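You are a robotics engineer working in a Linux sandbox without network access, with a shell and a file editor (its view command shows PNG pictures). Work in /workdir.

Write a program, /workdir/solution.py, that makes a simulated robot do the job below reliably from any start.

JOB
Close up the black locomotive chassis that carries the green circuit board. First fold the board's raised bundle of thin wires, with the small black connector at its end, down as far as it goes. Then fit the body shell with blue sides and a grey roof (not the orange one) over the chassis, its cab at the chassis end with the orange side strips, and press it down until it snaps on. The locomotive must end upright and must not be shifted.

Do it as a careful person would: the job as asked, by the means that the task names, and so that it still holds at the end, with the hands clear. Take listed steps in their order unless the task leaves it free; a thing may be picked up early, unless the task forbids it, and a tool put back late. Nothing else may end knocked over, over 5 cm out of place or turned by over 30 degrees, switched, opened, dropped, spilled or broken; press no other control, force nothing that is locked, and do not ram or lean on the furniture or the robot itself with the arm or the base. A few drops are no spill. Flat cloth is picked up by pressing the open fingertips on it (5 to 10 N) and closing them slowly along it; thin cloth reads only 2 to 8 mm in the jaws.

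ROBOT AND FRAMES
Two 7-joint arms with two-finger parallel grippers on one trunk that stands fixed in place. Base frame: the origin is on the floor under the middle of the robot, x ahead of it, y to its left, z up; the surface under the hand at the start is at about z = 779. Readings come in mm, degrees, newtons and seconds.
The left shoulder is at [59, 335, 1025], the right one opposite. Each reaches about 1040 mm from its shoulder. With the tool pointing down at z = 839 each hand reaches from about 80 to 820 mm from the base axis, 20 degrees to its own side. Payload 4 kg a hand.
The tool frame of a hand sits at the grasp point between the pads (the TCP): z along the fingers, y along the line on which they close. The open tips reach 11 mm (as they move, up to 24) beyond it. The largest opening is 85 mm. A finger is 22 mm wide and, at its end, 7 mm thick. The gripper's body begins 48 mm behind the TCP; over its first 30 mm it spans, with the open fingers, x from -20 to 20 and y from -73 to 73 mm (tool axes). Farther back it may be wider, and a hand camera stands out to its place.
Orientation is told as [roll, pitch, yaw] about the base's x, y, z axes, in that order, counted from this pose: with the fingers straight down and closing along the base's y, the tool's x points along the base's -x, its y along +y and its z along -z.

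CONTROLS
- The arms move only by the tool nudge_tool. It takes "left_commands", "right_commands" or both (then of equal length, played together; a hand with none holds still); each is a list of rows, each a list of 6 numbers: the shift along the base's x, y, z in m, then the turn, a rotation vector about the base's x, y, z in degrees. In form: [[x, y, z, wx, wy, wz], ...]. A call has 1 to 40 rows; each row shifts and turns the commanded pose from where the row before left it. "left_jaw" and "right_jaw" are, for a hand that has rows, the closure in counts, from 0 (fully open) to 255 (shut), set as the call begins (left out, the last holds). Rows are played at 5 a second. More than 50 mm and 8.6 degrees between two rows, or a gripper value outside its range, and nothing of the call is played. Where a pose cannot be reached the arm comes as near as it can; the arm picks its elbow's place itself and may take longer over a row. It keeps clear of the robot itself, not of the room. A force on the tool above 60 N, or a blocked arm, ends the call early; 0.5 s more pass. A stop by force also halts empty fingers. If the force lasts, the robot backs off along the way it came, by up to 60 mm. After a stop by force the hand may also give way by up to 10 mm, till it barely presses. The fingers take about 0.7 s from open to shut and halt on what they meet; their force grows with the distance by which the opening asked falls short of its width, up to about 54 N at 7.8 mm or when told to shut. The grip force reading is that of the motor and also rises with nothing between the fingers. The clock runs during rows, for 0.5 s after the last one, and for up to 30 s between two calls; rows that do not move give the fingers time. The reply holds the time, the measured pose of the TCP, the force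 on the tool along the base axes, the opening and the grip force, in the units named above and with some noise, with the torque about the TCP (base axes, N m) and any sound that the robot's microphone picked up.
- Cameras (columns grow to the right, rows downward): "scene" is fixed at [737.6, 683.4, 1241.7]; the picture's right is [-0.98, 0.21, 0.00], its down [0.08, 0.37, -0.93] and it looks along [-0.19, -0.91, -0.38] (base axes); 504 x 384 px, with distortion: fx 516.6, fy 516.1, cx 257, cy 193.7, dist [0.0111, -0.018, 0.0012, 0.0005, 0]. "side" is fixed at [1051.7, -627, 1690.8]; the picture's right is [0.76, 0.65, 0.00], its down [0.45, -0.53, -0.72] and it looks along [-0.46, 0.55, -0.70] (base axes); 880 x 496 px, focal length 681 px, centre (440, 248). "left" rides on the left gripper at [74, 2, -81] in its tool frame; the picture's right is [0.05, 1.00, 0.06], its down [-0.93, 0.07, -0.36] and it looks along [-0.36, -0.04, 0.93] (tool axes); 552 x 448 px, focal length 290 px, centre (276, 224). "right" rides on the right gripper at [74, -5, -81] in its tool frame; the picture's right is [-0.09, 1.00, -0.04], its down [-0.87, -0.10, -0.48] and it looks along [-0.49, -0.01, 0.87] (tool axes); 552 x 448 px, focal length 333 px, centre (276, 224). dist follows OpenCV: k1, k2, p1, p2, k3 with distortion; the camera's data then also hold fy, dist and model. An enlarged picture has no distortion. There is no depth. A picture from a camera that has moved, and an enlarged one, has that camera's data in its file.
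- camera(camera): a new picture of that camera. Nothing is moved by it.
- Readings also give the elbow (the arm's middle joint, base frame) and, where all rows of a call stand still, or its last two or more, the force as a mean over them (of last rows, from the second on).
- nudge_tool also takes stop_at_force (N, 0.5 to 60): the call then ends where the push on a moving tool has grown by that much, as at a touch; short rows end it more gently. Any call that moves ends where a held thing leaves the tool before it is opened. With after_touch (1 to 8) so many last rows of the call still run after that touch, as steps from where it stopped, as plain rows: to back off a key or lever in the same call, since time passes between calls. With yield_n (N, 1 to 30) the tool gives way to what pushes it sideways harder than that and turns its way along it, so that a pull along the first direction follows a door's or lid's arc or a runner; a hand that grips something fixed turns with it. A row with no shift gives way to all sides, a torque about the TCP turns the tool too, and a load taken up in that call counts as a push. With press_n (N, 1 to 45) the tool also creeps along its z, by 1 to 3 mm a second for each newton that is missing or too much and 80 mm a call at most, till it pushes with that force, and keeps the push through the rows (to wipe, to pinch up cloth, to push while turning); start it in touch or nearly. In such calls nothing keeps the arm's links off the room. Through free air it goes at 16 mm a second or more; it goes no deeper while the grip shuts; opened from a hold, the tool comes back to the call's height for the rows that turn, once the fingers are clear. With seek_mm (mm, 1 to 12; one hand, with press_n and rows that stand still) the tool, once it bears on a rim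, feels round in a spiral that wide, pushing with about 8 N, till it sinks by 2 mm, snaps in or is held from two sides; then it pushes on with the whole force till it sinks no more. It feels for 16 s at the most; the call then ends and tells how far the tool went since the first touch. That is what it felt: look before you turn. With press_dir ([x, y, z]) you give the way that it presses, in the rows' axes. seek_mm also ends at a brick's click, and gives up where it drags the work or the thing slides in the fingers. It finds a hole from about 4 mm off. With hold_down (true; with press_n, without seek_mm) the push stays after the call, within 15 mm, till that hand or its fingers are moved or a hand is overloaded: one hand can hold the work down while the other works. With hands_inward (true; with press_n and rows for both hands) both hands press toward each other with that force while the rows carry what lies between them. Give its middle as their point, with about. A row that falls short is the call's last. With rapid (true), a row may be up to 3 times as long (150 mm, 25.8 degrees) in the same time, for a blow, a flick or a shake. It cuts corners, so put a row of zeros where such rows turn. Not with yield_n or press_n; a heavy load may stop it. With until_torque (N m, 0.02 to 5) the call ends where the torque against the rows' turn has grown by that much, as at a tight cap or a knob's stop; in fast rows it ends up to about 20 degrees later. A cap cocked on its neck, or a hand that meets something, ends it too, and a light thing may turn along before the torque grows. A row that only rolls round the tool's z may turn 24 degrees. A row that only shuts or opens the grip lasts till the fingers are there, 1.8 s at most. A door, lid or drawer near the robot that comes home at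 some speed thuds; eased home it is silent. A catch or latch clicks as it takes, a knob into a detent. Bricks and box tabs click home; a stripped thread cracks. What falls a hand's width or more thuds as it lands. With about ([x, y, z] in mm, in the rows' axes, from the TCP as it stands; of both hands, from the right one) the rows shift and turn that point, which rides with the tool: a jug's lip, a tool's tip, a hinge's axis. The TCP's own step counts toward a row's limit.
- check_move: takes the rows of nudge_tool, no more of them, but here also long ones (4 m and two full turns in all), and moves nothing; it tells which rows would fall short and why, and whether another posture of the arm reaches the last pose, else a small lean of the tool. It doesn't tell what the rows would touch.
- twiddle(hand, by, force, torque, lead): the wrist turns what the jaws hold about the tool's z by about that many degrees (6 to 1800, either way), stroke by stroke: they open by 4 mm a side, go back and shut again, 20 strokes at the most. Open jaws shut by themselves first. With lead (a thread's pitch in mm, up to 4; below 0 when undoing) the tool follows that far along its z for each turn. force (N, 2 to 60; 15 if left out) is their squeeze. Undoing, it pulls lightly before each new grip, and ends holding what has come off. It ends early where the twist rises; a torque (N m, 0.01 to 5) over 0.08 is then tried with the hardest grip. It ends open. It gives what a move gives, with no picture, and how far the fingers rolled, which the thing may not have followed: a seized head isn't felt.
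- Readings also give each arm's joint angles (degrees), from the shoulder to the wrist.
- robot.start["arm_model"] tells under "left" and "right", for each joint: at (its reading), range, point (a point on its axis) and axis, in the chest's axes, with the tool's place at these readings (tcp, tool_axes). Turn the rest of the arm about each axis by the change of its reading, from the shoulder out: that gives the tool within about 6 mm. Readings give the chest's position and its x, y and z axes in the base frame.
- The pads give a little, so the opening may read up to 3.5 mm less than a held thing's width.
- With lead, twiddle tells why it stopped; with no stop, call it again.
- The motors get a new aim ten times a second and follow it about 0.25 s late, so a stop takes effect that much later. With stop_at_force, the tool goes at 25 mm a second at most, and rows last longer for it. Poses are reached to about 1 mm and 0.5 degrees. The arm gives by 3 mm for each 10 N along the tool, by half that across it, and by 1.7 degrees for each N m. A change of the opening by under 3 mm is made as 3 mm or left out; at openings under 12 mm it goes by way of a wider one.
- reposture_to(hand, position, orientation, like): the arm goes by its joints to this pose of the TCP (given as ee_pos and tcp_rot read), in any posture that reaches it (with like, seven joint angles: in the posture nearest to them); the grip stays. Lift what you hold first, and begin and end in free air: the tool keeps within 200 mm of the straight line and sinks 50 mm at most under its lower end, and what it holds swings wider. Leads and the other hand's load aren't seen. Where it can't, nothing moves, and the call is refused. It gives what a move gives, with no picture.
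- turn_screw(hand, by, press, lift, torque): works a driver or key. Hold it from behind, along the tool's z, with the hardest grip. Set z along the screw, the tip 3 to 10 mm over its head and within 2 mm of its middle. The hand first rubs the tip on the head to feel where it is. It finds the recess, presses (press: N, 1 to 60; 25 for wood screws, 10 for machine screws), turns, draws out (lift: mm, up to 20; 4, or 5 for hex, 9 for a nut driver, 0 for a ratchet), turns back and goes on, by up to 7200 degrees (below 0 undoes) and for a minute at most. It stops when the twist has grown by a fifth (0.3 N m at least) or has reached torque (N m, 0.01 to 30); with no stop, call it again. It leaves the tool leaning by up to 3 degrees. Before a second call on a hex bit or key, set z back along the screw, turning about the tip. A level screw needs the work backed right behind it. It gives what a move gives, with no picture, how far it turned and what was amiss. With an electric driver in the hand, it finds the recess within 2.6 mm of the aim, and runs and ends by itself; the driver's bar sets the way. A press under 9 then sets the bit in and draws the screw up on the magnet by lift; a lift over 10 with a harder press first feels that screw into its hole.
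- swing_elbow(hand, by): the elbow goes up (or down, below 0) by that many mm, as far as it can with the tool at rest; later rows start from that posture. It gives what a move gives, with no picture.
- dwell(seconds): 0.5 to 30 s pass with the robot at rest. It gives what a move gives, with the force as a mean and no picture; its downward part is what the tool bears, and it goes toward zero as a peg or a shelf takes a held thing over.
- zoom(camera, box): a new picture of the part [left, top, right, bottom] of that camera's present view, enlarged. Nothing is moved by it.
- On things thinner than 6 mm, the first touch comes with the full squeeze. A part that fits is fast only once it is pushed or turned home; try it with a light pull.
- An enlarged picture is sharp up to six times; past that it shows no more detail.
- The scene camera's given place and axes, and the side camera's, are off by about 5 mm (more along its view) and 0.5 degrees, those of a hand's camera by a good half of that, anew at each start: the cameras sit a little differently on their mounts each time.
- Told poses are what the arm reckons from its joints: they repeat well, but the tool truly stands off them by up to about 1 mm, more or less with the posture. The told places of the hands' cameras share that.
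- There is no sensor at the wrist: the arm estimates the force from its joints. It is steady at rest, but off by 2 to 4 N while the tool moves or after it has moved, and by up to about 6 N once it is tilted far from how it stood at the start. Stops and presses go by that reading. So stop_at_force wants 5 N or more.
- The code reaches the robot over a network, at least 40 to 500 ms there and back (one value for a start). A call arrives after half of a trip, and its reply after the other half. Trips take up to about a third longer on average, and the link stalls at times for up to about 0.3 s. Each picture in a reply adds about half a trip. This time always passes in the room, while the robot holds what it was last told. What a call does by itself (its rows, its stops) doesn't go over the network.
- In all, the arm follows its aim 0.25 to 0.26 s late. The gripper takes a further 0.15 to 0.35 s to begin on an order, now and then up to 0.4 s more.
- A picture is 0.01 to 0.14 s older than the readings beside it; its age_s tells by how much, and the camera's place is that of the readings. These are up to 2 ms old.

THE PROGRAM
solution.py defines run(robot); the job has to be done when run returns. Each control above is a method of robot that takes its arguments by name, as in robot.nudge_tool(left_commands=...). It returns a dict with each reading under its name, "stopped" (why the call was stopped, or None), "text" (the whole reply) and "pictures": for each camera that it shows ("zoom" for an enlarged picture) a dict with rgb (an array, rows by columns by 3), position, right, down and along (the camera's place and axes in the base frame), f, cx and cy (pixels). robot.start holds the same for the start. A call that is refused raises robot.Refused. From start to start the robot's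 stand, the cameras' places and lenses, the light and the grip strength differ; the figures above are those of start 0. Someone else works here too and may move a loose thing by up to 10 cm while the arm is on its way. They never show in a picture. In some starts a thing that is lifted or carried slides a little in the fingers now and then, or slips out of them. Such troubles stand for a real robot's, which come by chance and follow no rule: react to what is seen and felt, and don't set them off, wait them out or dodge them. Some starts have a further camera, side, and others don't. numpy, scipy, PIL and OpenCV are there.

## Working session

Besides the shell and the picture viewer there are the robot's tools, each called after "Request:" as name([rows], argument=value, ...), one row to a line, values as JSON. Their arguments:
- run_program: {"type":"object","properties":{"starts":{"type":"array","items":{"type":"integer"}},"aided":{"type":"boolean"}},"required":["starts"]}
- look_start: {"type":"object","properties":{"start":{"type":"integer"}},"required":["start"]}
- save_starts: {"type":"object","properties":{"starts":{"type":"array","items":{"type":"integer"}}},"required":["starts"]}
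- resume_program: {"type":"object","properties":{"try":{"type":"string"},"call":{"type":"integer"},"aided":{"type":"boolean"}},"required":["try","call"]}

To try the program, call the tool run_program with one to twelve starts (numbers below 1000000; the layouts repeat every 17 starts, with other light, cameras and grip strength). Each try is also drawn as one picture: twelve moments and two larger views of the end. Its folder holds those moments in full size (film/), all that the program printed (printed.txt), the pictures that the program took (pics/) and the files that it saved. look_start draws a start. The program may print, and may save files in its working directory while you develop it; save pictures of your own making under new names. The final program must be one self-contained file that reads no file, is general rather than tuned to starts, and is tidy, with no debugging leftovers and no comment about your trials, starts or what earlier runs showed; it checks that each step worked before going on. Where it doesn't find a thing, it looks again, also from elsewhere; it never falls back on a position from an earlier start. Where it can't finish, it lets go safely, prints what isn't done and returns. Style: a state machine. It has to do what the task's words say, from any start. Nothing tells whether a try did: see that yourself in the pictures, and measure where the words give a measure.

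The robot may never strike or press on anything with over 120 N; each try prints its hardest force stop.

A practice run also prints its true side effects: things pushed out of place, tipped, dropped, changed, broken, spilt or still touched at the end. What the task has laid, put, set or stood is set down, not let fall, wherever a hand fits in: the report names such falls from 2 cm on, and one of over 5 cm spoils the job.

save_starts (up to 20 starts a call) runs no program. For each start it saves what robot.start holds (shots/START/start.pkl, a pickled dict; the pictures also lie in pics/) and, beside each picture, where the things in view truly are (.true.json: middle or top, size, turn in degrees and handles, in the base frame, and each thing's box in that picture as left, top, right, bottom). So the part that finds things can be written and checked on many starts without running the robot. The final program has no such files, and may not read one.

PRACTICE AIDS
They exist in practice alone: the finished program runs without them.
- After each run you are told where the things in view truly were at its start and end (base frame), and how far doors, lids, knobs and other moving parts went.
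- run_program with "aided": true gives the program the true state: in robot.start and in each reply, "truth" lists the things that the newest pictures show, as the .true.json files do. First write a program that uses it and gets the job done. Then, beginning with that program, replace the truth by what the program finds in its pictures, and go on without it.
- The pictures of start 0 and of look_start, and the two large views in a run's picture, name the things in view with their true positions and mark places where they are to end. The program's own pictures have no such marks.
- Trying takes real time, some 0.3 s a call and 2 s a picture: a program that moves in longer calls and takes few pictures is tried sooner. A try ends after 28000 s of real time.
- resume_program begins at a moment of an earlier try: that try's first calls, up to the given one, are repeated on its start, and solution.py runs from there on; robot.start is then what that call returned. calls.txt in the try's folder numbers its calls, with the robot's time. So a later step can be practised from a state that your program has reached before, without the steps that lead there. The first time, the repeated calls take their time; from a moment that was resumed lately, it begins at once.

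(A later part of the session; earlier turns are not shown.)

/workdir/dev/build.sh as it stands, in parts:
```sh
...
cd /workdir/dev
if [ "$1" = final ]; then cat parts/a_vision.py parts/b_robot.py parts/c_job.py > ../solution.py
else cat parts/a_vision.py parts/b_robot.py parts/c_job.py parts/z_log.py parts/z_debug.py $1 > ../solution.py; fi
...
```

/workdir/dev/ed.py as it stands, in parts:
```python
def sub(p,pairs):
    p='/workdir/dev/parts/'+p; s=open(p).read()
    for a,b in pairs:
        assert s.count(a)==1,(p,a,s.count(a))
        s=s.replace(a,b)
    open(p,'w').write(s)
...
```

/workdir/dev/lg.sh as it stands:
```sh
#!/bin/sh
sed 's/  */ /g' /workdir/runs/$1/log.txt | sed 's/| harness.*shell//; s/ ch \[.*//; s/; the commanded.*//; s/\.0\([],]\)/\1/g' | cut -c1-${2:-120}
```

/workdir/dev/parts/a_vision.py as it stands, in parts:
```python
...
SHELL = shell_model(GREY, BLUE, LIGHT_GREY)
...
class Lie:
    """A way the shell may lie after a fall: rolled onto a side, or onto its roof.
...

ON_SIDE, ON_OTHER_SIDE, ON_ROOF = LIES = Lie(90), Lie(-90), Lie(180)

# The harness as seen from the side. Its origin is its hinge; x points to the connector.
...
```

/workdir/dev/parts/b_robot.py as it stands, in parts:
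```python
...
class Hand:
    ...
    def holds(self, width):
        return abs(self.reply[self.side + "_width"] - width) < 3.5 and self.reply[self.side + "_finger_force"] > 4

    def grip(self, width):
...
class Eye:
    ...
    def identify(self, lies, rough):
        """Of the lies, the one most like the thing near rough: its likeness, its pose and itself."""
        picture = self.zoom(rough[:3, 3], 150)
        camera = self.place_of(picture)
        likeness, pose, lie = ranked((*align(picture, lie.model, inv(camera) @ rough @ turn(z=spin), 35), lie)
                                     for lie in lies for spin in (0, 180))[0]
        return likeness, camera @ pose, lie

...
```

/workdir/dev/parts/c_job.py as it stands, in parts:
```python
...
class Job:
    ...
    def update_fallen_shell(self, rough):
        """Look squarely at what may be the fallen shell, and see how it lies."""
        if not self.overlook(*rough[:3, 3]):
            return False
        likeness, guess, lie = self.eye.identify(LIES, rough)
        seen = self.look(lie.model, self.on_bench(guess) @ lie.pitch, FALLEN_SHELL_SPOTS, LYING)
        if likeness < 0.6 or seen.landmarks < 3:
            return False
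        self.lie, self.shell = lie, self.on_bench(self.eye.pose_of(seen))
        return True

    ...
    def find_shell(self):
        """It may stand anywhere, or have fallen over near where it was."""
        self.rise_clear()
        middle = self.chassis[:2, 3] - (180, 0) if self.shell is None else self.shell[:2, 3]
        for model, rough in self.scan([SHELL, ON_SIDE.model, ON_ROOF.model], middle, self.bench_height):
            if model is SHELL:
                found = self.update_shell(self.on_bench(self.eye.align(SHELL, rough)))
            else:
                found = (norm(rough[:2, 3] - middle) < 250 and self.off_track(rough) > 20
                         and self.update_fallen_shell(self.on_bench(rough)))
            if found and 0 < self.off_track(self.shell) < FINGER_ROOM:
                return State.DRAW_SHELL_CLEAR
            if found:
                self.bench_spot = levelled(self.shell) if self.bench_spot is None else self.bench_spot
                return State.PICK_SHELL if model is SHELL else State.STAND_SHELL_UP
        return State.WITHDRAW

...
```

Request:
resume_program(try="037_start1007", call=58, aided=true)

```text
start 1007: the program ran to its end; ended at 333 s after 144 calls; force stops 0; side effects: none; picture: runs/038_start1007/film.png
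truly, at the start (base frame, mm): wire harness middle [637.0, 147.0, 852.0], turned to -40.0 degrees (shut -100.0, open 0.0); locomotive chassis middle [652.0, 98.0, 821.0], turned -71.0 degrees; blue spare shell middle [463.0, 10.0, 799.0], turned -88.0 degrees; harness socket middle [634.0, 159.0, 858.0], turned to -25.0 degrees (shut -25.0, open 90.0); track cleaning block middle [622.0, 425.0, 791.0], turned -13.0 degrees; steel probe middle [580.0, 130.0, 784.0], turned -59.0 degrees; front truck middle [630.0, 164.0, 808.0], turned to -0.0 degrees (shut 0.0, open 4.0); five-pin plug middle [669.0, 153.0, 840.0], turned -54.0 degrees; sound decoder middle [651.0, 101.0, 841.0], turned -71.0 degrees; roller stand middle [626.0, 176.0, 791.0], turned -71.0 degrees; red track feeder middle [524.0, 536.0, 791.0]; motor flywheel middle [650.0, 103.0, 826.0], turned to 0.0 degrees (shut 0.0, open 360.0); black track feeder middle [538.0, 539.0, 792.0]; rear truck swivel middle [671.0, 39.0, 812.0], turned to -0.0 degrees (shut 0.0, open 9.0); rear truck middle [672.0, 37.0, 808.0], turned to 0.0 degrees (shut 0.0, open 4.0); rear lamp lead middle [700.0, 144.0, 844.0]
truly, at the end (base frame, mm): wire harness middle [638.0, 145.0, 842.0], turned to -100.2 degrees (shut -100.0, open 0.0); locomotive chassis middle [652.0, 98.0, 821.0], turned -71.0 degrees; harness socket middle [635.0, 157.0, 834.0], turned to -21.3 degrees (shut -25.0, open 90.0); sound decoder middle [651.0, 100.0, 841.0], turned -71.0 degrees; five-pin plug middle [669.0, 153.0, 839.0], turned -55.0 degrees; blue spare shell middle [651.0, 99.0, 837.0], turned -72.0 degrees; steel probe middle [580.0, 130.0, 784.0], turned -59.0 degrees; front truck middle [630.0, 164.0, 808.0], turned to -0.0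 degrees (shut 0.0, open 4.0); motor flywheel middle [650.0, 103.0, 826.0], turned to -0.0 degrees (shut 0.0, open 360.0); rear lamp lead middle [701.0, 144.0, 844.0]; roller stand middle [626.0, 176.0, 791.0], turned -71.0 degrees; speaker lead middle [706.0, 143.0, 846.0]; locomotive shell middle [709.0, 149.0, 846.0], turned -73.0 degrees; roller stand middle [635.0, 147.0, 791.0], turned -71.0 degrees; kitchen scale middle [428.0, -603.0, 790.0], turned -85.0 degrees; wedge foam cradle middle [698.0, 145.0, 807.0]
truly, parts that move: wire harness turns from -100 (shut) to 0 (open) degrees: -40 at the start, -100.4 to -40 on the way, -100.2 at the end; harness socket turns from -25 (shut) to 90 (open) degrees: -25 at the start, -27 to -21.3 on the way, -21.3 at the end; front truck turns from 0 (shut) to 4 (open) degrees: -0 at the start, -0.1 to 0.1 on the way, -0 at the end; motor flywheel turns from 0 (shut) to 360 (open) degrees: 0 at the start, 0 to 0 on the way, -0 at the end; rear truck swivel turns from 0 (shut) to 9 (open) degrees: -0 at the start, -0 to 0.1 on the way, 0.1 at the end; rear truck turns from 0 (shut) to 4 (open) degrees: 0 at the start, -0.1 to 0.1 on the way, 0 at the end; kitchen scale tare button slides from 0 (shut) to 2 (open) mm: -0 at the start, -0 to -0 on the way, -0 at the end; rear coupler turns from 0 (shut) to 18 (open) degrees: 0 at the start, 0 to 0 on the way, -0 at the end
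folded True fitted True sounds snap lean 25 {'FIND_SHELL': 3, 'STAND_SHELL_UP': 2, 'CHECK_FIT': 2}
```

```bash
cd /workdir/dev; ./lg.sh 038_start1007 120 | sed -n '/FIND_SHELL/,$p' | grep -v " mv\| pr\| pR\|calib\|CHASSIS\|search\|measure SHELL\|^A move" | head -60
```

```text
== FIND_SHELL t 122.3 shot 16  [403, 11, 799] -89.0 179
 identify 0.81 [ 405.13 11.50 777.55] 180
 measure None 4 [-0.82 -1.11 -0.67 -0.27 0.59 -0.24]
== STAND_SHELL_UP t 161.1 shot 25  [403, 11, 799] -89.0 179
 su True [ 402.70 11.50 892.30] 57.2 0.0 [-0.80 -0.40 0.10] [403, 11, 799] -89.0 179 
 su True [ 402.50 10.70 852.30] 57.2 0.0 [-0.30 -1.40 1.40] [403, 11, 799] -89.0 179 
 su True [ 402.30 10.80 822.30] 57.2 0.0 [ 0.00 -0.90 0.70] [403, 11, 799] -89.0 179 
 su True [ 402.40 10.80 822.60] 22.9 18.5 [-0.10 -1.00 0.70] [402, 11, 799] -88.0 179 
 su True [ 402.80 11.40 838.00] 22.9 18.8 [-0.90 -0.80 -1.60] [403, 12, 814] -88.0 179 
 su True [ 398.60 10.70 830.60] 22.9 18.6 [ 0.70 -0.20 0.30] [416, 12, 815] -89.0 130 
 su True [ 399.00 10.30 819.10] 22.9 18.6 [-0.70 -0.80 2.60] [417, 12, 803] -89.0 130 
 su True [ 398.80 10.50 819.00] 27.9 0.0 [-0.80 -0.80 2.30] [419, 12, 802] -89.0 137 
 su True [ 360.40 9.70 824.30] 27.9 0.1 [ 1.30 -1.10 0.20] [404, 12, 797] -86.0 90 
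 su True [ 360.50 9.70 824.20] 36.7 0.1 [ 1.40 -1.00 0.30] [404, 12, 797] -86.0 90 
== FIND_SHELL t 188.2 shot 25  [404, 12, 797] -86.0 90
 identify 0.81 [ 405.44 12.45 778.30] 90
 measure None 4 [-0.55 -1.43 -2.30 1.57 -0.61 1.68]
== STAND_SHELL_UP t 217.5 shot 33  [404, 12, 797] -86.0 90
 su True [ 404.10 10.30 889.50] 57.6 0.1 [-1.20 0.10 1.10] [404, 12, 797] -86.0 90 
 su True [ 404.20 10.20 848.90] 57.6 0.0 [-0.60 0.50 1.80] [404, 12, 797] -86.0 90 
 su True [ 403.60 10.30 819.90] 57.6 0.0 [-0.70 -0.60 1.10] [404, 12, 797] -86.0 90 
 su True [ 403.60 10.40 820.00] 33.7 18.8 [-1.00 -0.90 0.90] [404, 12, 797] -86.0 90 
 su True [ 403.80 10.10 835.20] 33.7 18.3 [-0.30 -1.20 -0.80] [404, 12, 812] -86.0 90 
 su True [ 396.20 10.70 827.40] 33.7 18.5 [-0.60 -0.70 0.10] [414, 12, 813] -88.0 39 
 su True [ 396.70 10.00 817.10] 33.2 18.1 [-0.30 0.40 4.90] [415, 12, 803] -88.0 39 
 su True [ 396.50 10.50 816.40] 38.5 0.0 [-0.10 -0.30 1.40] [416, 12, 802] -88.0 45 
 su True [ 358.10 9.40 821.50] 38.5 0.1 [ 0.90 -0.70 0.10] [386, 11, 799] -88.0 0 
 su True [ 358.20 9.40 821.40] 48.4 0.0 [ 0.90 -0.60 0.00] [386, 11, 799] -88.0 0 
== FIND_SHELL t 245.1 shot 33  [386, 11, 799] -88.0 0
== PICK_SHELL t 250.6 shot 36  [386, 11, 799] -88.0 0
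== SIGHT_SEAT t 273.6 shot 38  [385, 11, 880] -88.0 0
 held True 22.9 19.3 [-0.15 0.36 0.65 -0.00 -0.12 0.19] vs seat [60.28 86.73 42.21 -0.09 -0.12 0.16]
== LOWER_SHELL t 278.9 shot 42  [605, 83, 878] -72.0 0
 held True 22.9 18.8 [-0.18 -0.03 0.75 -0.00 -0.12 0.18] vs seat [-0.13 0.21 41.85 -0.10 -0.12 0.05]
 settled [-0.38 0.15 33.95 -0.00 -0.12 0.11]
== SEAT_SHELL t 283.9 shot 43  [651, 99, 848] -71.0 0
 held True 22.9 18.3 [-0.37 0.13 0.91 -0.01 -0.17 0.17] vs seat [-0.48 0.35 1.72 -0.10 -0.27 0.05]
== CHECK_FIT t 290.8 shot 44  [651, 99, 838] -72.0 0
== PRESS_SHELL t 294.4 shot 48  [651, 99, 838] -72.0 0
 !! heard: snap
== CHECK_FIT t 325.8 shot 48  [651, 99, 837] -72.0 0
== WITHDRAW t 329.4 shot 52  [651, 99, 837] -72.0 0
end  [651, 99, 837] -72.0 0
```

```bash
cd /workdir/dev; cat > e2.py <<'E'
from ed import *
sub('a_vision.py',[('ON_SIDE, ON_OTHER_SIDE, ON_ROOF = LIES = Lie(90), Lie(-90), Lie(180)\n','LIES = {roll: Lie(roll) for roll in (90, -90, 180)}\n')])
sub('b_robot.py',[('''        return abs(self.reply[self.side + "_width"] - width) < 3.5 and self.reply[self.side + "_finger_force"] > 4
''','''        opening, squeeze = self.reply[self.side + "_width"], self.reply[self.side + "_finger_force"]
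        return abs(opening - width) < 3.5 and squeeze > 4
''')])
sub('c_job.py',[('[SHELL, ON_SIDE.model, ON_ROOF.model]','[SHELL, LIES[90].model, LIES[180].model]'),('identify(LIES, rough)','identify(LIES.values(), rough)')])
E
python3 -B e2.py; ./build.sh
cat > sl.sh <<'E'
#!/bin/sh
for d in /workdir/runs/$1_*; do echo $(basename $d); ./lg.sh $(basename $d) | awk '/^== /{if(w)print "   ",w,"from",p,"to",$7,$8,$9,$10,$11; w=""; s=$2; if(s!="SIGHT_SEAT")p=$7 $8 $9" "$10} /!!.*left the/{w=s" row "$5}'; done
E
chmod +x sl.sh
```

```text
1094 ../solution.py
undefined: {'HOOK'} set() set()
unused: {'true_chassis', 'd', 'true_shell'} long: []
```

Request:
run_program(starts=[1007,1003,1009,23,32,6], aided=true)

```text
start 1007: the program ran to its end; ended at 295 s after 174 calls; force stops 0; side effects: none; picture: runs/039_start1007/film.png
truly, at the start (base frame, mm): wire harness middle [637.0, 147.0, 852.0], turned to -40.0 degrees (shut -100.0, open 0.0); locomotive chassis middle [652.0, 98.0, 821.0], turned -71.0 degrees; blue spare shell middle [463.0, 10.0, 799.0], turned -88.0 degrees; harness socket middle [634.0, 159.0, 858.0], turned to -25.0 degrees (shut -25.0, open 90.0); track cleaning block middle [622.0, 425.0, 791.0], turned -13.0 degrees; steel probe middle [580.0, 130.0, 784.0], turned -59.0 degrees; front truck middle [630.0, 164.0, 808.0], turned to -0.0 degrees (shut 0.0, open 4.0); five-pin plug middle [669.0, 153.0, 840.0], turned -54.0 degrees; sound decoder middle [651.0, 101.0, 841.0], turned -71.0 degrees; roller stand middle [626.0, 176.0, 791.0], turned -71.0 degrees; red track feeder middle [524.0, 536.0, 791.0]; motor flywheel middle [650.0, 103.0, 826.0], turned to 0.0 degrees (shut 0.0, open 360.0); black track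 feeder middle [538.0, 539.0, 792.0]; rear truck swivel middle [671.0, 39.0, 812.0], turned to -0.0 degrees (shut 0.0, open 9.0); rear truck middle [672.0, 37.0, 808.0], turned to 0.0 degrees (shut 0.0, open 4.0); rear lamp lead middle [700.0, 144.0, 844.0]
truly, at the end (base frame, mm): wire harness middle [638.0, 145.0, 842.0], turned to -99.7 degrees (shut -100.0, open 0.0); locomotive chassis middle [652.0, 98.0, 821.0], turned -72.0 degrees; harness socket middle [635.0, 157.0, 835.0], turned to -22.9 degrees (shut -25.0, open 90.0); sound decoder middle [651.0, 101.0, 841.0], turned -72.0 degrees; five-pin plug middle [669.0, 153.0, 840.0], turned -54.0 degrees; blue spare shell middle [652.0, 99.0, 837.0], turned -72.0 degrees; steel probe middle [580.0, 130.0, 784.0], turned -59.0 degrees; front truck middle [630.0, 164.0, 808.0], turned to -0.0 degrees (shut 0.0, open 4.0); motor flywheel middle [650.0, 103.0, 826.0], turned to 1.4 degrees (shut 0.0, open 360.0); rear lamp lead middle [700.0, 144.0, 844.0]; roller stand middle [626.0, 176.0, 791.0], turned -71.0 degrees; speaker lead middle [706.0, 143.0, 846.0]; locomotive shell middle [709.0, 148.0, 846.0], turned -73.0 degrees; roller stand middle [636.0, 147.0, 791.0], turned -71.0 degrees; kitchen scale middle [428.0, -603.0, 790.0], turned -85.0 degrees; wedge foam cradle middle [697.0, 145.0, 807.0]
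truly, parts that move: wire harness turns from -100 (shut) to 0 (open) degrees: -40 at the start, -100 to -40 on the way, -99.7 at the end; harness socket turns from -25 (shut) to 90 (open) degrees: -25 at the start, -30.4 to -22.9 on the way, -22.9 at the end; front truck turns from 0 (shut) to 4 (open) degrees: -0 at the start, -0.1 to 0.1 on the way, -0 at the end; motor flywheel turns from 0 (shut) to 360 (open) degrees: 0 at the start, 0 to 1.4 on the way, 1.4 at the end; rear truck swivel turns from 0 (shut) to 9 (open) degrees: -0 at the start, -0 to -0 on the way, -0 at the end; rear truck turns from 0 (shut) to 4 (open) degrees: 0 at the start, 0 to 0.1 on the way, 0 at the end; kitchen scale tare button slides from 0 (shut) to 2 (open) mm: -0 at the start, -0 to -0 on the way, -0 at the end; rear coupler turns from 0 (shut) to 18 (open) degrees: 0 at the start, 0 to 0 on the way, 0 at the end
folded True fitted True sounds snap lean 25 {'CHECK_HARNESS': 3, 'FOLD_HARNESS': 2, 'FIND_SHELL': 4, 'STAND_SHELL_UP': 2, 'PICK_SHELL': 2, 'CHECK_FIT': 2}

start 1003: the program ran to its end; ended at 147 s after 105 calls; force stops 0; side effects: none; picture: runs/039_start1003/film.png
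truly, at the start (base frame, mm): wire harness middle [736.0, 63.0, 849.0], turned to -40.0 degrees (shut -100.0, open 0.0); locomotive chassis middle [749.0, 14.0, 819.0], turned -72.0 degrees; blue spare shell middle [574.0, -80.0, 797.0], turned -83.0 degrees; harness socket middle [732.0, 75.0, 856.0], turned to -25.0 degrees (shut -25.0, open 90.0); front truck middle [728.0, 80.0, 806.0], turned to -0.0 degrees (shut 0.0, open 4.0); roller stand middle [724.0, 92.0, 788.0], turned -72.0 degrees; red track feeder middle [625.0, 453.0, 789.0]; five-pin plug middle [767.0, 69.0, 837.0], turned -55.0 degrees; black track feeder middle [640.0, 456.0, 789.0]; headlight lead middle [791.0, 81.0, 848.0]; track cleaning block middle [737.0, 375.0, 789.0], turned -121.0 degrees; sound decoder middle [749.0, 16.0, 839.0], turned -72.0 degrees; motor flywheel middle [748.0, 19.0, 823.0], turned to 0.0 degrees (shut 0.0, open 360.0); steel probe middle [675.0, -39.0, 782.0], turned -81.0 degrees; rear lamp lead middle [798.0, 59.0, 842.0]; speaker lead middle [804.0, 58.0, 843.0]
truly, at the end (base frame, mm): wire harness middle [736.0, 61.0, 840.0], turned to -99.1 degrees (shut -100.0, open 0.0); locomotive chassis middle [750.0, 14.0, 819.0], turned -72.0 degrees; harness socket middle [733.0, 73.0, 832.0], turned to -24.9 degrees (shut -25.0, open 90.0); front truck middle [728.0, 80.0, 806.0], turned to -0.0 degrees (shut 0.0, open 4.0); five-pin plug middle [767.0, 69.0, 837.0], turned -55.0 degrees; roller stand middle [724.0, 92.0, 788.0], turned -72.0 degrees; sound decoder middle [749.0, 17.0, 839.0], turned -72.0 degrees; blue spare shell middle [749.0, 15.0, 834.0], turned -72.0 degrees; red track feeder middle [625.0, 453.0, 789.0]; motor flywheel middle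 [748.0, 19.0, 823.0], turned to 0.3 degrees (shut 0.0, open 360.0); roller stand middle [734.0, 63.0, 788.0], turned -72.0 degrees; steel probe middle [675.0, -39.0, 782.0], turned -81.0 degrees; black track feeder middle [640.0, 456.0, 789.0]; rear lamp lead middle [798.0, 59.0, 842.0]; speaker lead middle [804.0, 58.0, 843.0]; track cleaning block middle [737.0, 375.0, 789.0], turned -121.0 degrees
truly, parts that move: wire harness turns from -100 (shut) to 0 (open) degrees: -40 at the start, -99.3 to -40 on the way, -99.1 at the end; harness socket turns from -25 (shut) to 90 (open) degrees: -25 at the start, -29.2 to -24.9 on the way, -24.9 at the end; front truck turns from 0 (shut) to 4 (open) degrees: -0 at the start, -0 to 0.1 on the way, -0 at the end; motor flywheel turns from 0 (shut) to 360 (open) degrees: 0 at the start, 0 to 0.3 on the way, 0.3 at the end; rear truck swivel turns from 0 (shut) to 9 (open) degrees: -0 at the start, -0.1 to -0 on the way, -0.1 at the end; rear truck turns from 0 (shut) to 4 (open) degrees: 0 at the start, 0 to 0.1 on the way, 0 at the end; orange motor lead turns from 0 (shut) to 40 (open) degrees: 0 at the start, 0 to 0 on the way, -0 at the end; front truck swivel turns from 0 (shut) to 9 (open) degrees: -0 at the start, -0 to -0 on the way, 0 at the end
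folded True fitted True sounds snap lean 25 {'CHECK_HARNESS': 3, 'FOLD_HARNESS': 2, 'CHECK_FIT': 2}

start 1009: the program ran to its end; ended at 187 s after 130 calls; force stops 0; side effects: none; picture: runs/039_start1009/film.png
truly, at the start (base frame, mm): locomotive chassis middle [821.0, 17.0, 820.0], turned -71.0 degrees; blue spare shell middle [626.0, -77.0, 798.0], turned -56.0 degrees
truly, at the end (base frame, mm): locomotive chassis middle [822.0, 16.0, 820.0], turned -71.0 degrees
truly, parts that move: motor flywheel turns from 0 (shut) to 360 (open) degrees: 0 at the start, 0 to 4.5 on the way, 2.4 at the end; front truck turns from 0 (shut) to 4 (open) degrees: -0 at the start, -0.1 to 0.1 on the way, -0 at the end; rear truck turns from 0 (shut) to 4 (open) degrees: 0 at the start, -0.1 to 0.1 on the way, 0 at the end; harness socket turns from -25 (shut) to 90 (open) degrees: -25 at the start, -31.4 to -25 on the way, -26.2 at the end; wire harness turns from -100 (shut) to 0 (open) degrees: -40 at the start, -99.3 to -40 on the way, -98.8 at the end; orange motor lead turns from 0 (shut) to 40 (open) degrees: 0 at the start, 0 to 0 on the way, 0 at the end; front truck swivel turns from 0 (shut) to 9 (open) degrees: -0 at the start, -0 to -0 on the way, 0 at the end; front truck leading wheelset turns from 0 (shut) to 360 (open) degrees: -0 at the start, -0 to -0 on the way, 0 at the end
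folded True fitted True sounds snap lean 39 {'CHECK_HARNESS': 3, 'FOLD_HARNESS': 2, 'CHECK_FIT': 2}

start 23: the program ran to its end; ended at 301 s after 160 calls; force stops 0; side effects: none; picture: runs/039_start23/film.png
truly, at the start (base frame, mm): wire harness middle [807.0, 66.0, 850.0], turned to -40.0 degrees (shut -100.0, open 0.0); locomotive chassis middle [821.0, 17.0, 820.0], turned -71.0 degrees; blue spare shell middle [626.0, -77.0, 798.0], turned -56.0 degrees
truly, at the end (base frame, mm): wire harness middle [807.0, 64.0, 841.0], turned to -99.3 degrees (shut -100.0, open 0.0); locomotive chassis middle [821.0, 17.0, 820.0], turned -71.0 degrees; harness socket middle [804.0, 76.0, 833.0], turned to -24.3 degrees (shut -25.0, open 90.0)
truly, parts that move: wire harness turns from -100 (shut) to 0 (open) degrees: -40 at the start, -99.3 to -40 on the way, -99.3 at the end; harness socket turns from -25 (shut) to 90 (open) degrees: -25 at the start, -25 to -24.3 on the way, -24.3 at the end; motor flywheel turns from 0 (shut) to 360 (open) degrees: 0 at the start, 0 to 3.8 on the way, 3.8 at the end; front truck turns from 0 (shut) to 4 (open) degrees: -0 at the start, -0 to 0.1 on the way, -0 at the end; rear truck swivel turns from 0 (shut) to 9 (open) degrees: -0 at the start, -0.2 to 0.1 on the way, -0.1 at the end; rear truck turns from 0 (shut) to 4 (open) degrees: 0 at the start, 0 to 0.1 on the way, 0 at the end; orange motor lead turns from 0 (shut) to 40 (open) degrees: 0 at the start, 0 to 0 on the way, 0 at the end; front truck swivel turns from 0 (shut) to 9 (open) degrees: -0 at the start, -0 to 0.1 on the way, 0.1 at the end
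folded True fitted True sounds snap lean 39 {'CHECK_HARNESS': 3, 'FOLD_HARNESS': 2, 'FIND_SHELL': 3, 'PICK_SHELL': 2, 'CHECK_FIT': 2}

start 32: the program ran to its end; ended at 354 s after 204 calls; force stops 0; side effects: none; picture: runs/039_start32/film.png
truly, at the start (base frame, mm): wire harness middle [629.0, 124.0, 841.0], turned to -40.0 degrees (shut -100.0, open 0.0); locomotive chassis middle [641.0, 74.0, 811.0], turned -74.0 degrees; blue spare shell middle [455.0, -12.0, 789.0], turned -72.0 degrees; steel probe middle [541.0, 26.0, 774.0], turned -88.0 degrees; sound decoder middle [640.0, 77.0, 831.0], turned -74.0 degrees; rear truck swivel middle [658.0, 15.0, 801.0], turned to -0.0 degrees (shut 0.0, open 9.0); rear coupler middle [671.0, -28.0, 798.0], turned to 0.0 degrees (shut 0.0, open 18.0); motor flywheel middle [640.0, 79.0, 815.0], turned to 0.0 degrees (shut 0.0, open 360.0); rear truck middle [659.0, 13.0, 797.0], turned to 0.0 degrees (shut 0.0, open 4.0); harness socket middle [626.0, 136.0, 848.0], turned to -25.0 degrees (shut -25.0, open 90.0); roller stand middle [662.0, 0.0, 780.0], turned -74.0 degrees; roller stand middle [654.0, 30.0, 780.0], turned -74.0 degrees; five-pin plug middle [661.0, 129.0, 829.0], turned -57.0 degrees; front truck swivel middle [622.0, 139.0, 801.0], turned to -0.0 degrees (shut 0.0, open 9.0); front truck middle [622.0, 141.0, 798.0], turned to -0.0 degrees (shut 0.0, open 4.0); boxed speaker middle [724.0, 61.0, 829.0], turned -75.0 degrees
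truly, at the end (base frame, mm): wire harness middle [629.0, 122.0, 832.0], turned to -99.7 degrees (shut -100.0, open 0.0); locomotive chassis middle [641.0, 74.0, 811.0], turned -74.0 degrees; harness socket middle [627.0, 134.0, 824.0], turned to -23.0 degrees (shut -25.0, open 90.0); five-pin plug middle [660.0, 129.0, 828.0], turned -58.0 degrees; sound decoder middle [640.0, 77.0, 831.0], turned -74.0 degrees; front truck middle [622.0, 141.0, 798.0], turned to -0.0 degrees (shut 0.0, open 4.0); blue spare shell middle [641.0, 75.0, 826.0], turned -74.0 degrees; motor flywheel middle [640.0, 79.0, 815.0], turned to -0.7 degrees (shut 0.0, open 360.0); roller stand middle [618.0, 153.0, 780.0], turned -74.0 degrees; speaker lead middle [697.0, 117.0, 835.0]; locomotive shell middle [700.0, 123.0, 835.0], turned -75.0 degrees; steel probe middle [541.0, 26.0, 774.0], turned -88.0 degrees; roller stand middle [627.0, 124.0, 780.0], turned -74.0 degrees; kitchen scale middle [388.0, -617.0, 780.0], turned -87.0 degrees; wedge foam cradle middle [689.0, 120.0, 797.0]; rear truck leading wheelset middle [654.0, 30.0, 792.0], turned to -0.0 degrees (shut 0.0, open 360.0)
truly, parts that move: wire harness turns from -100 (shut) to 0 (open) degrees: -40 at the start, -99.7 to -40 on the way, -99.7 at the end; rear truck swivel turns from 0 (shut) to 9 (open) degrees: -0 at the start, -0.2 to -0 on the way, 0 at the end; rear coupler turns from 0 (shut) to 18 (open) degrees: 0 at the start, -0.1 to 0 on the way, -0 at the end; motor flywheel turns from 0 (shut) to 360 (open) degrees: 0 at the start, -0.7 to 0 on the way, -0.7 at the end; rear truck turns from 0 (shut) to 4 (open) degrees: 0 at the start, -0.1 to 0.1 on the way, 0 at the end; harness socket turns from -25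 (shut) to 90 (open) degrees: -25 at the start, -25.2 to -23 on the way, -23 at the end; front truck swivel turns from 0 (shut) to 9 (open) degrees: -0 at the start, -0.2 to -0 on the way, -0 at the end; front truck turns from 0 (shut) to 4 (open) degrees: -0 at the start, -0.1 to 0.1 on the way, -0 at the end
folded True fitted True sounds snap lean 25 {'CHECK_HARNESS': 4, 'FOLD_HARNESS': 3, 'FIND_SHELL': 5, 'STAND_SHELL_UP': 2, 'PICK_SHELL': 3, 'SIGHT_SEAT': 2, 'LOWER_SHELL': 2, 'CHECK_FIT': 2}

start 6: the program ran to its end; ended at 135 s after 101 calls; force stops 0; side effects: none; picture: runs/039_start6/film.png
truly, at the start (base frame, mm): wire harness middle [807.0, 66.0, 850.0], turned to -40.0 degrees (shut -100.0, open 0.0); locomotive chassis middle [821.0, 17.0, 820.0], turned -71.0 degrees; blue spare shell middle [626.0, -77.0, 798.0], turned -56.0 degrees; throttle speed knob middle [711.0, 562.0, 835.0], turned to 0.0 degrees (shut 0.0, open 270.0); front truck middle [799.0, 83.0, 807.0], turned to -0.0 degrees (shut 0.0, open 4.0)
truly, at the end (base frame, mm): locomotive chassis middle [821.0, 17.0, 820.0], turned -71.0 degrees
truly, parts that move: wire harness turns from -100 (shut) to 0 (open) degrees: -40 at the start, -99.1 to -40 on the way, -99 at the end; throttle speed knob turns from 0 (shut) to 270 (open) degrees: 0 at the start, 0 to 0 on the way, 0 at the end; front truck turns from 0 (shut) to 4 (open) degrees: -0 at the start, -0 to -0 on the way, -0 at the end; motor flywheel turns from 0 (shut) to 360 (open) degrees: 0 at the start, 0 to 0 on the way, 0 at the end; rear truck turns from 0 (shut) to 4 (open) degrees: 0 at the start, 0 to 0 on the way, 0 at the end; harness socket turns from -25 (shut) to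 90 (open) degrees: -25 at the start, -25 to -25 on the way, -25 at the end; orange motor lead turns from 0 (shut) to 40 (open) degrees: 0 at the start, 0 to 0 on the way, -0 at the end; front truck swivel turns from 0 (shut) to 9 (open) degrees: -0 at the start, -0 to -0 on the way, 0 at the end
folded True fitted True sounds snap lean 39 {'CHECK_HARNESS': 3, 'FOLD_HARNESS': 2}
```

```bash
cd /workdir/dev; ./sl.sh 039
```

```text
039_start1003
039_start1007
    PICK_SHELL row 5 from [463,10,799] -88.0 to [451, 5, 797] -90.0 90
039_start1009
039_start23
    PICK_SHELL row 4 from [626,-77,798] -56.0 to [655, -80, 795] -49.0 90
039_start32
    PICK_SHELL row 4 from [455,-12,789] -72.0 to [455, -15, 789] -73.0 0
    LOWER_SHELL row 4 from [593,61,865] -74.0 to [593, 61, 865] -74.0 2
039_start6
```

```bash
cd /workdir && ls && ls dev dev/parts && wc -l dev/parts/* && cat dev/build.sh && ls -d */ | head -50
```

```text
dev
pics
runs
shots
solution.py
start0
dev:
R.pkl
build.sh
calib.py
cl.sh
common.py
data.py
e1.py
e2.py
ed.py
he3.npy
hook_lay.py
hook_scan.py
lg.sh
lib_head.py
lint.py
m.png
m_scene.png
mont.py
ortho.py
parts
parts_v1
parts_v2
sl.sh
t1.py
t10.py
t11.py
t12.py
t13.py
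t14.py
t15.py
t16.py
t2.py
t3.py
t4.py
t5.py
t6.py
t7.py
t8.py
t9.py
v.png

dev/parts:
a_vision.py
b_hand0.py
b_robot.py
c_job.py
collect1.py
z_debug.py
z_log.py
  361 dev/parts/a_vision.py
   36 dev/parts/b_hand0.py
  202 dev/parts/b_robot.py
  445 dev/parts/c_job.py
   67 dev/parts/collect1.py
   51 dev/parts/z_debug.py
   35 dev/parts/z_log.py
 1197 total
#!/bin/sh
cd /workdir/dev
if [ "$1" = final ]; then cat parts/a_vision.py parts/b_robot.py parts/c_job.py > ../solution.py
else cat parts/a_vision.py parts/b_robot.py parts/c_job.py parts/z_log.py parts/z_debug.py $1 > ../solution.py; fi
python3 -c "import sys; sys.dont_write_bytecode=True; sys.path.insert(0,'/workdir'); import solution" && wc -l ../solution.py
python3 lint.py
dev/
pics/
runs/
shots/
start0/
```

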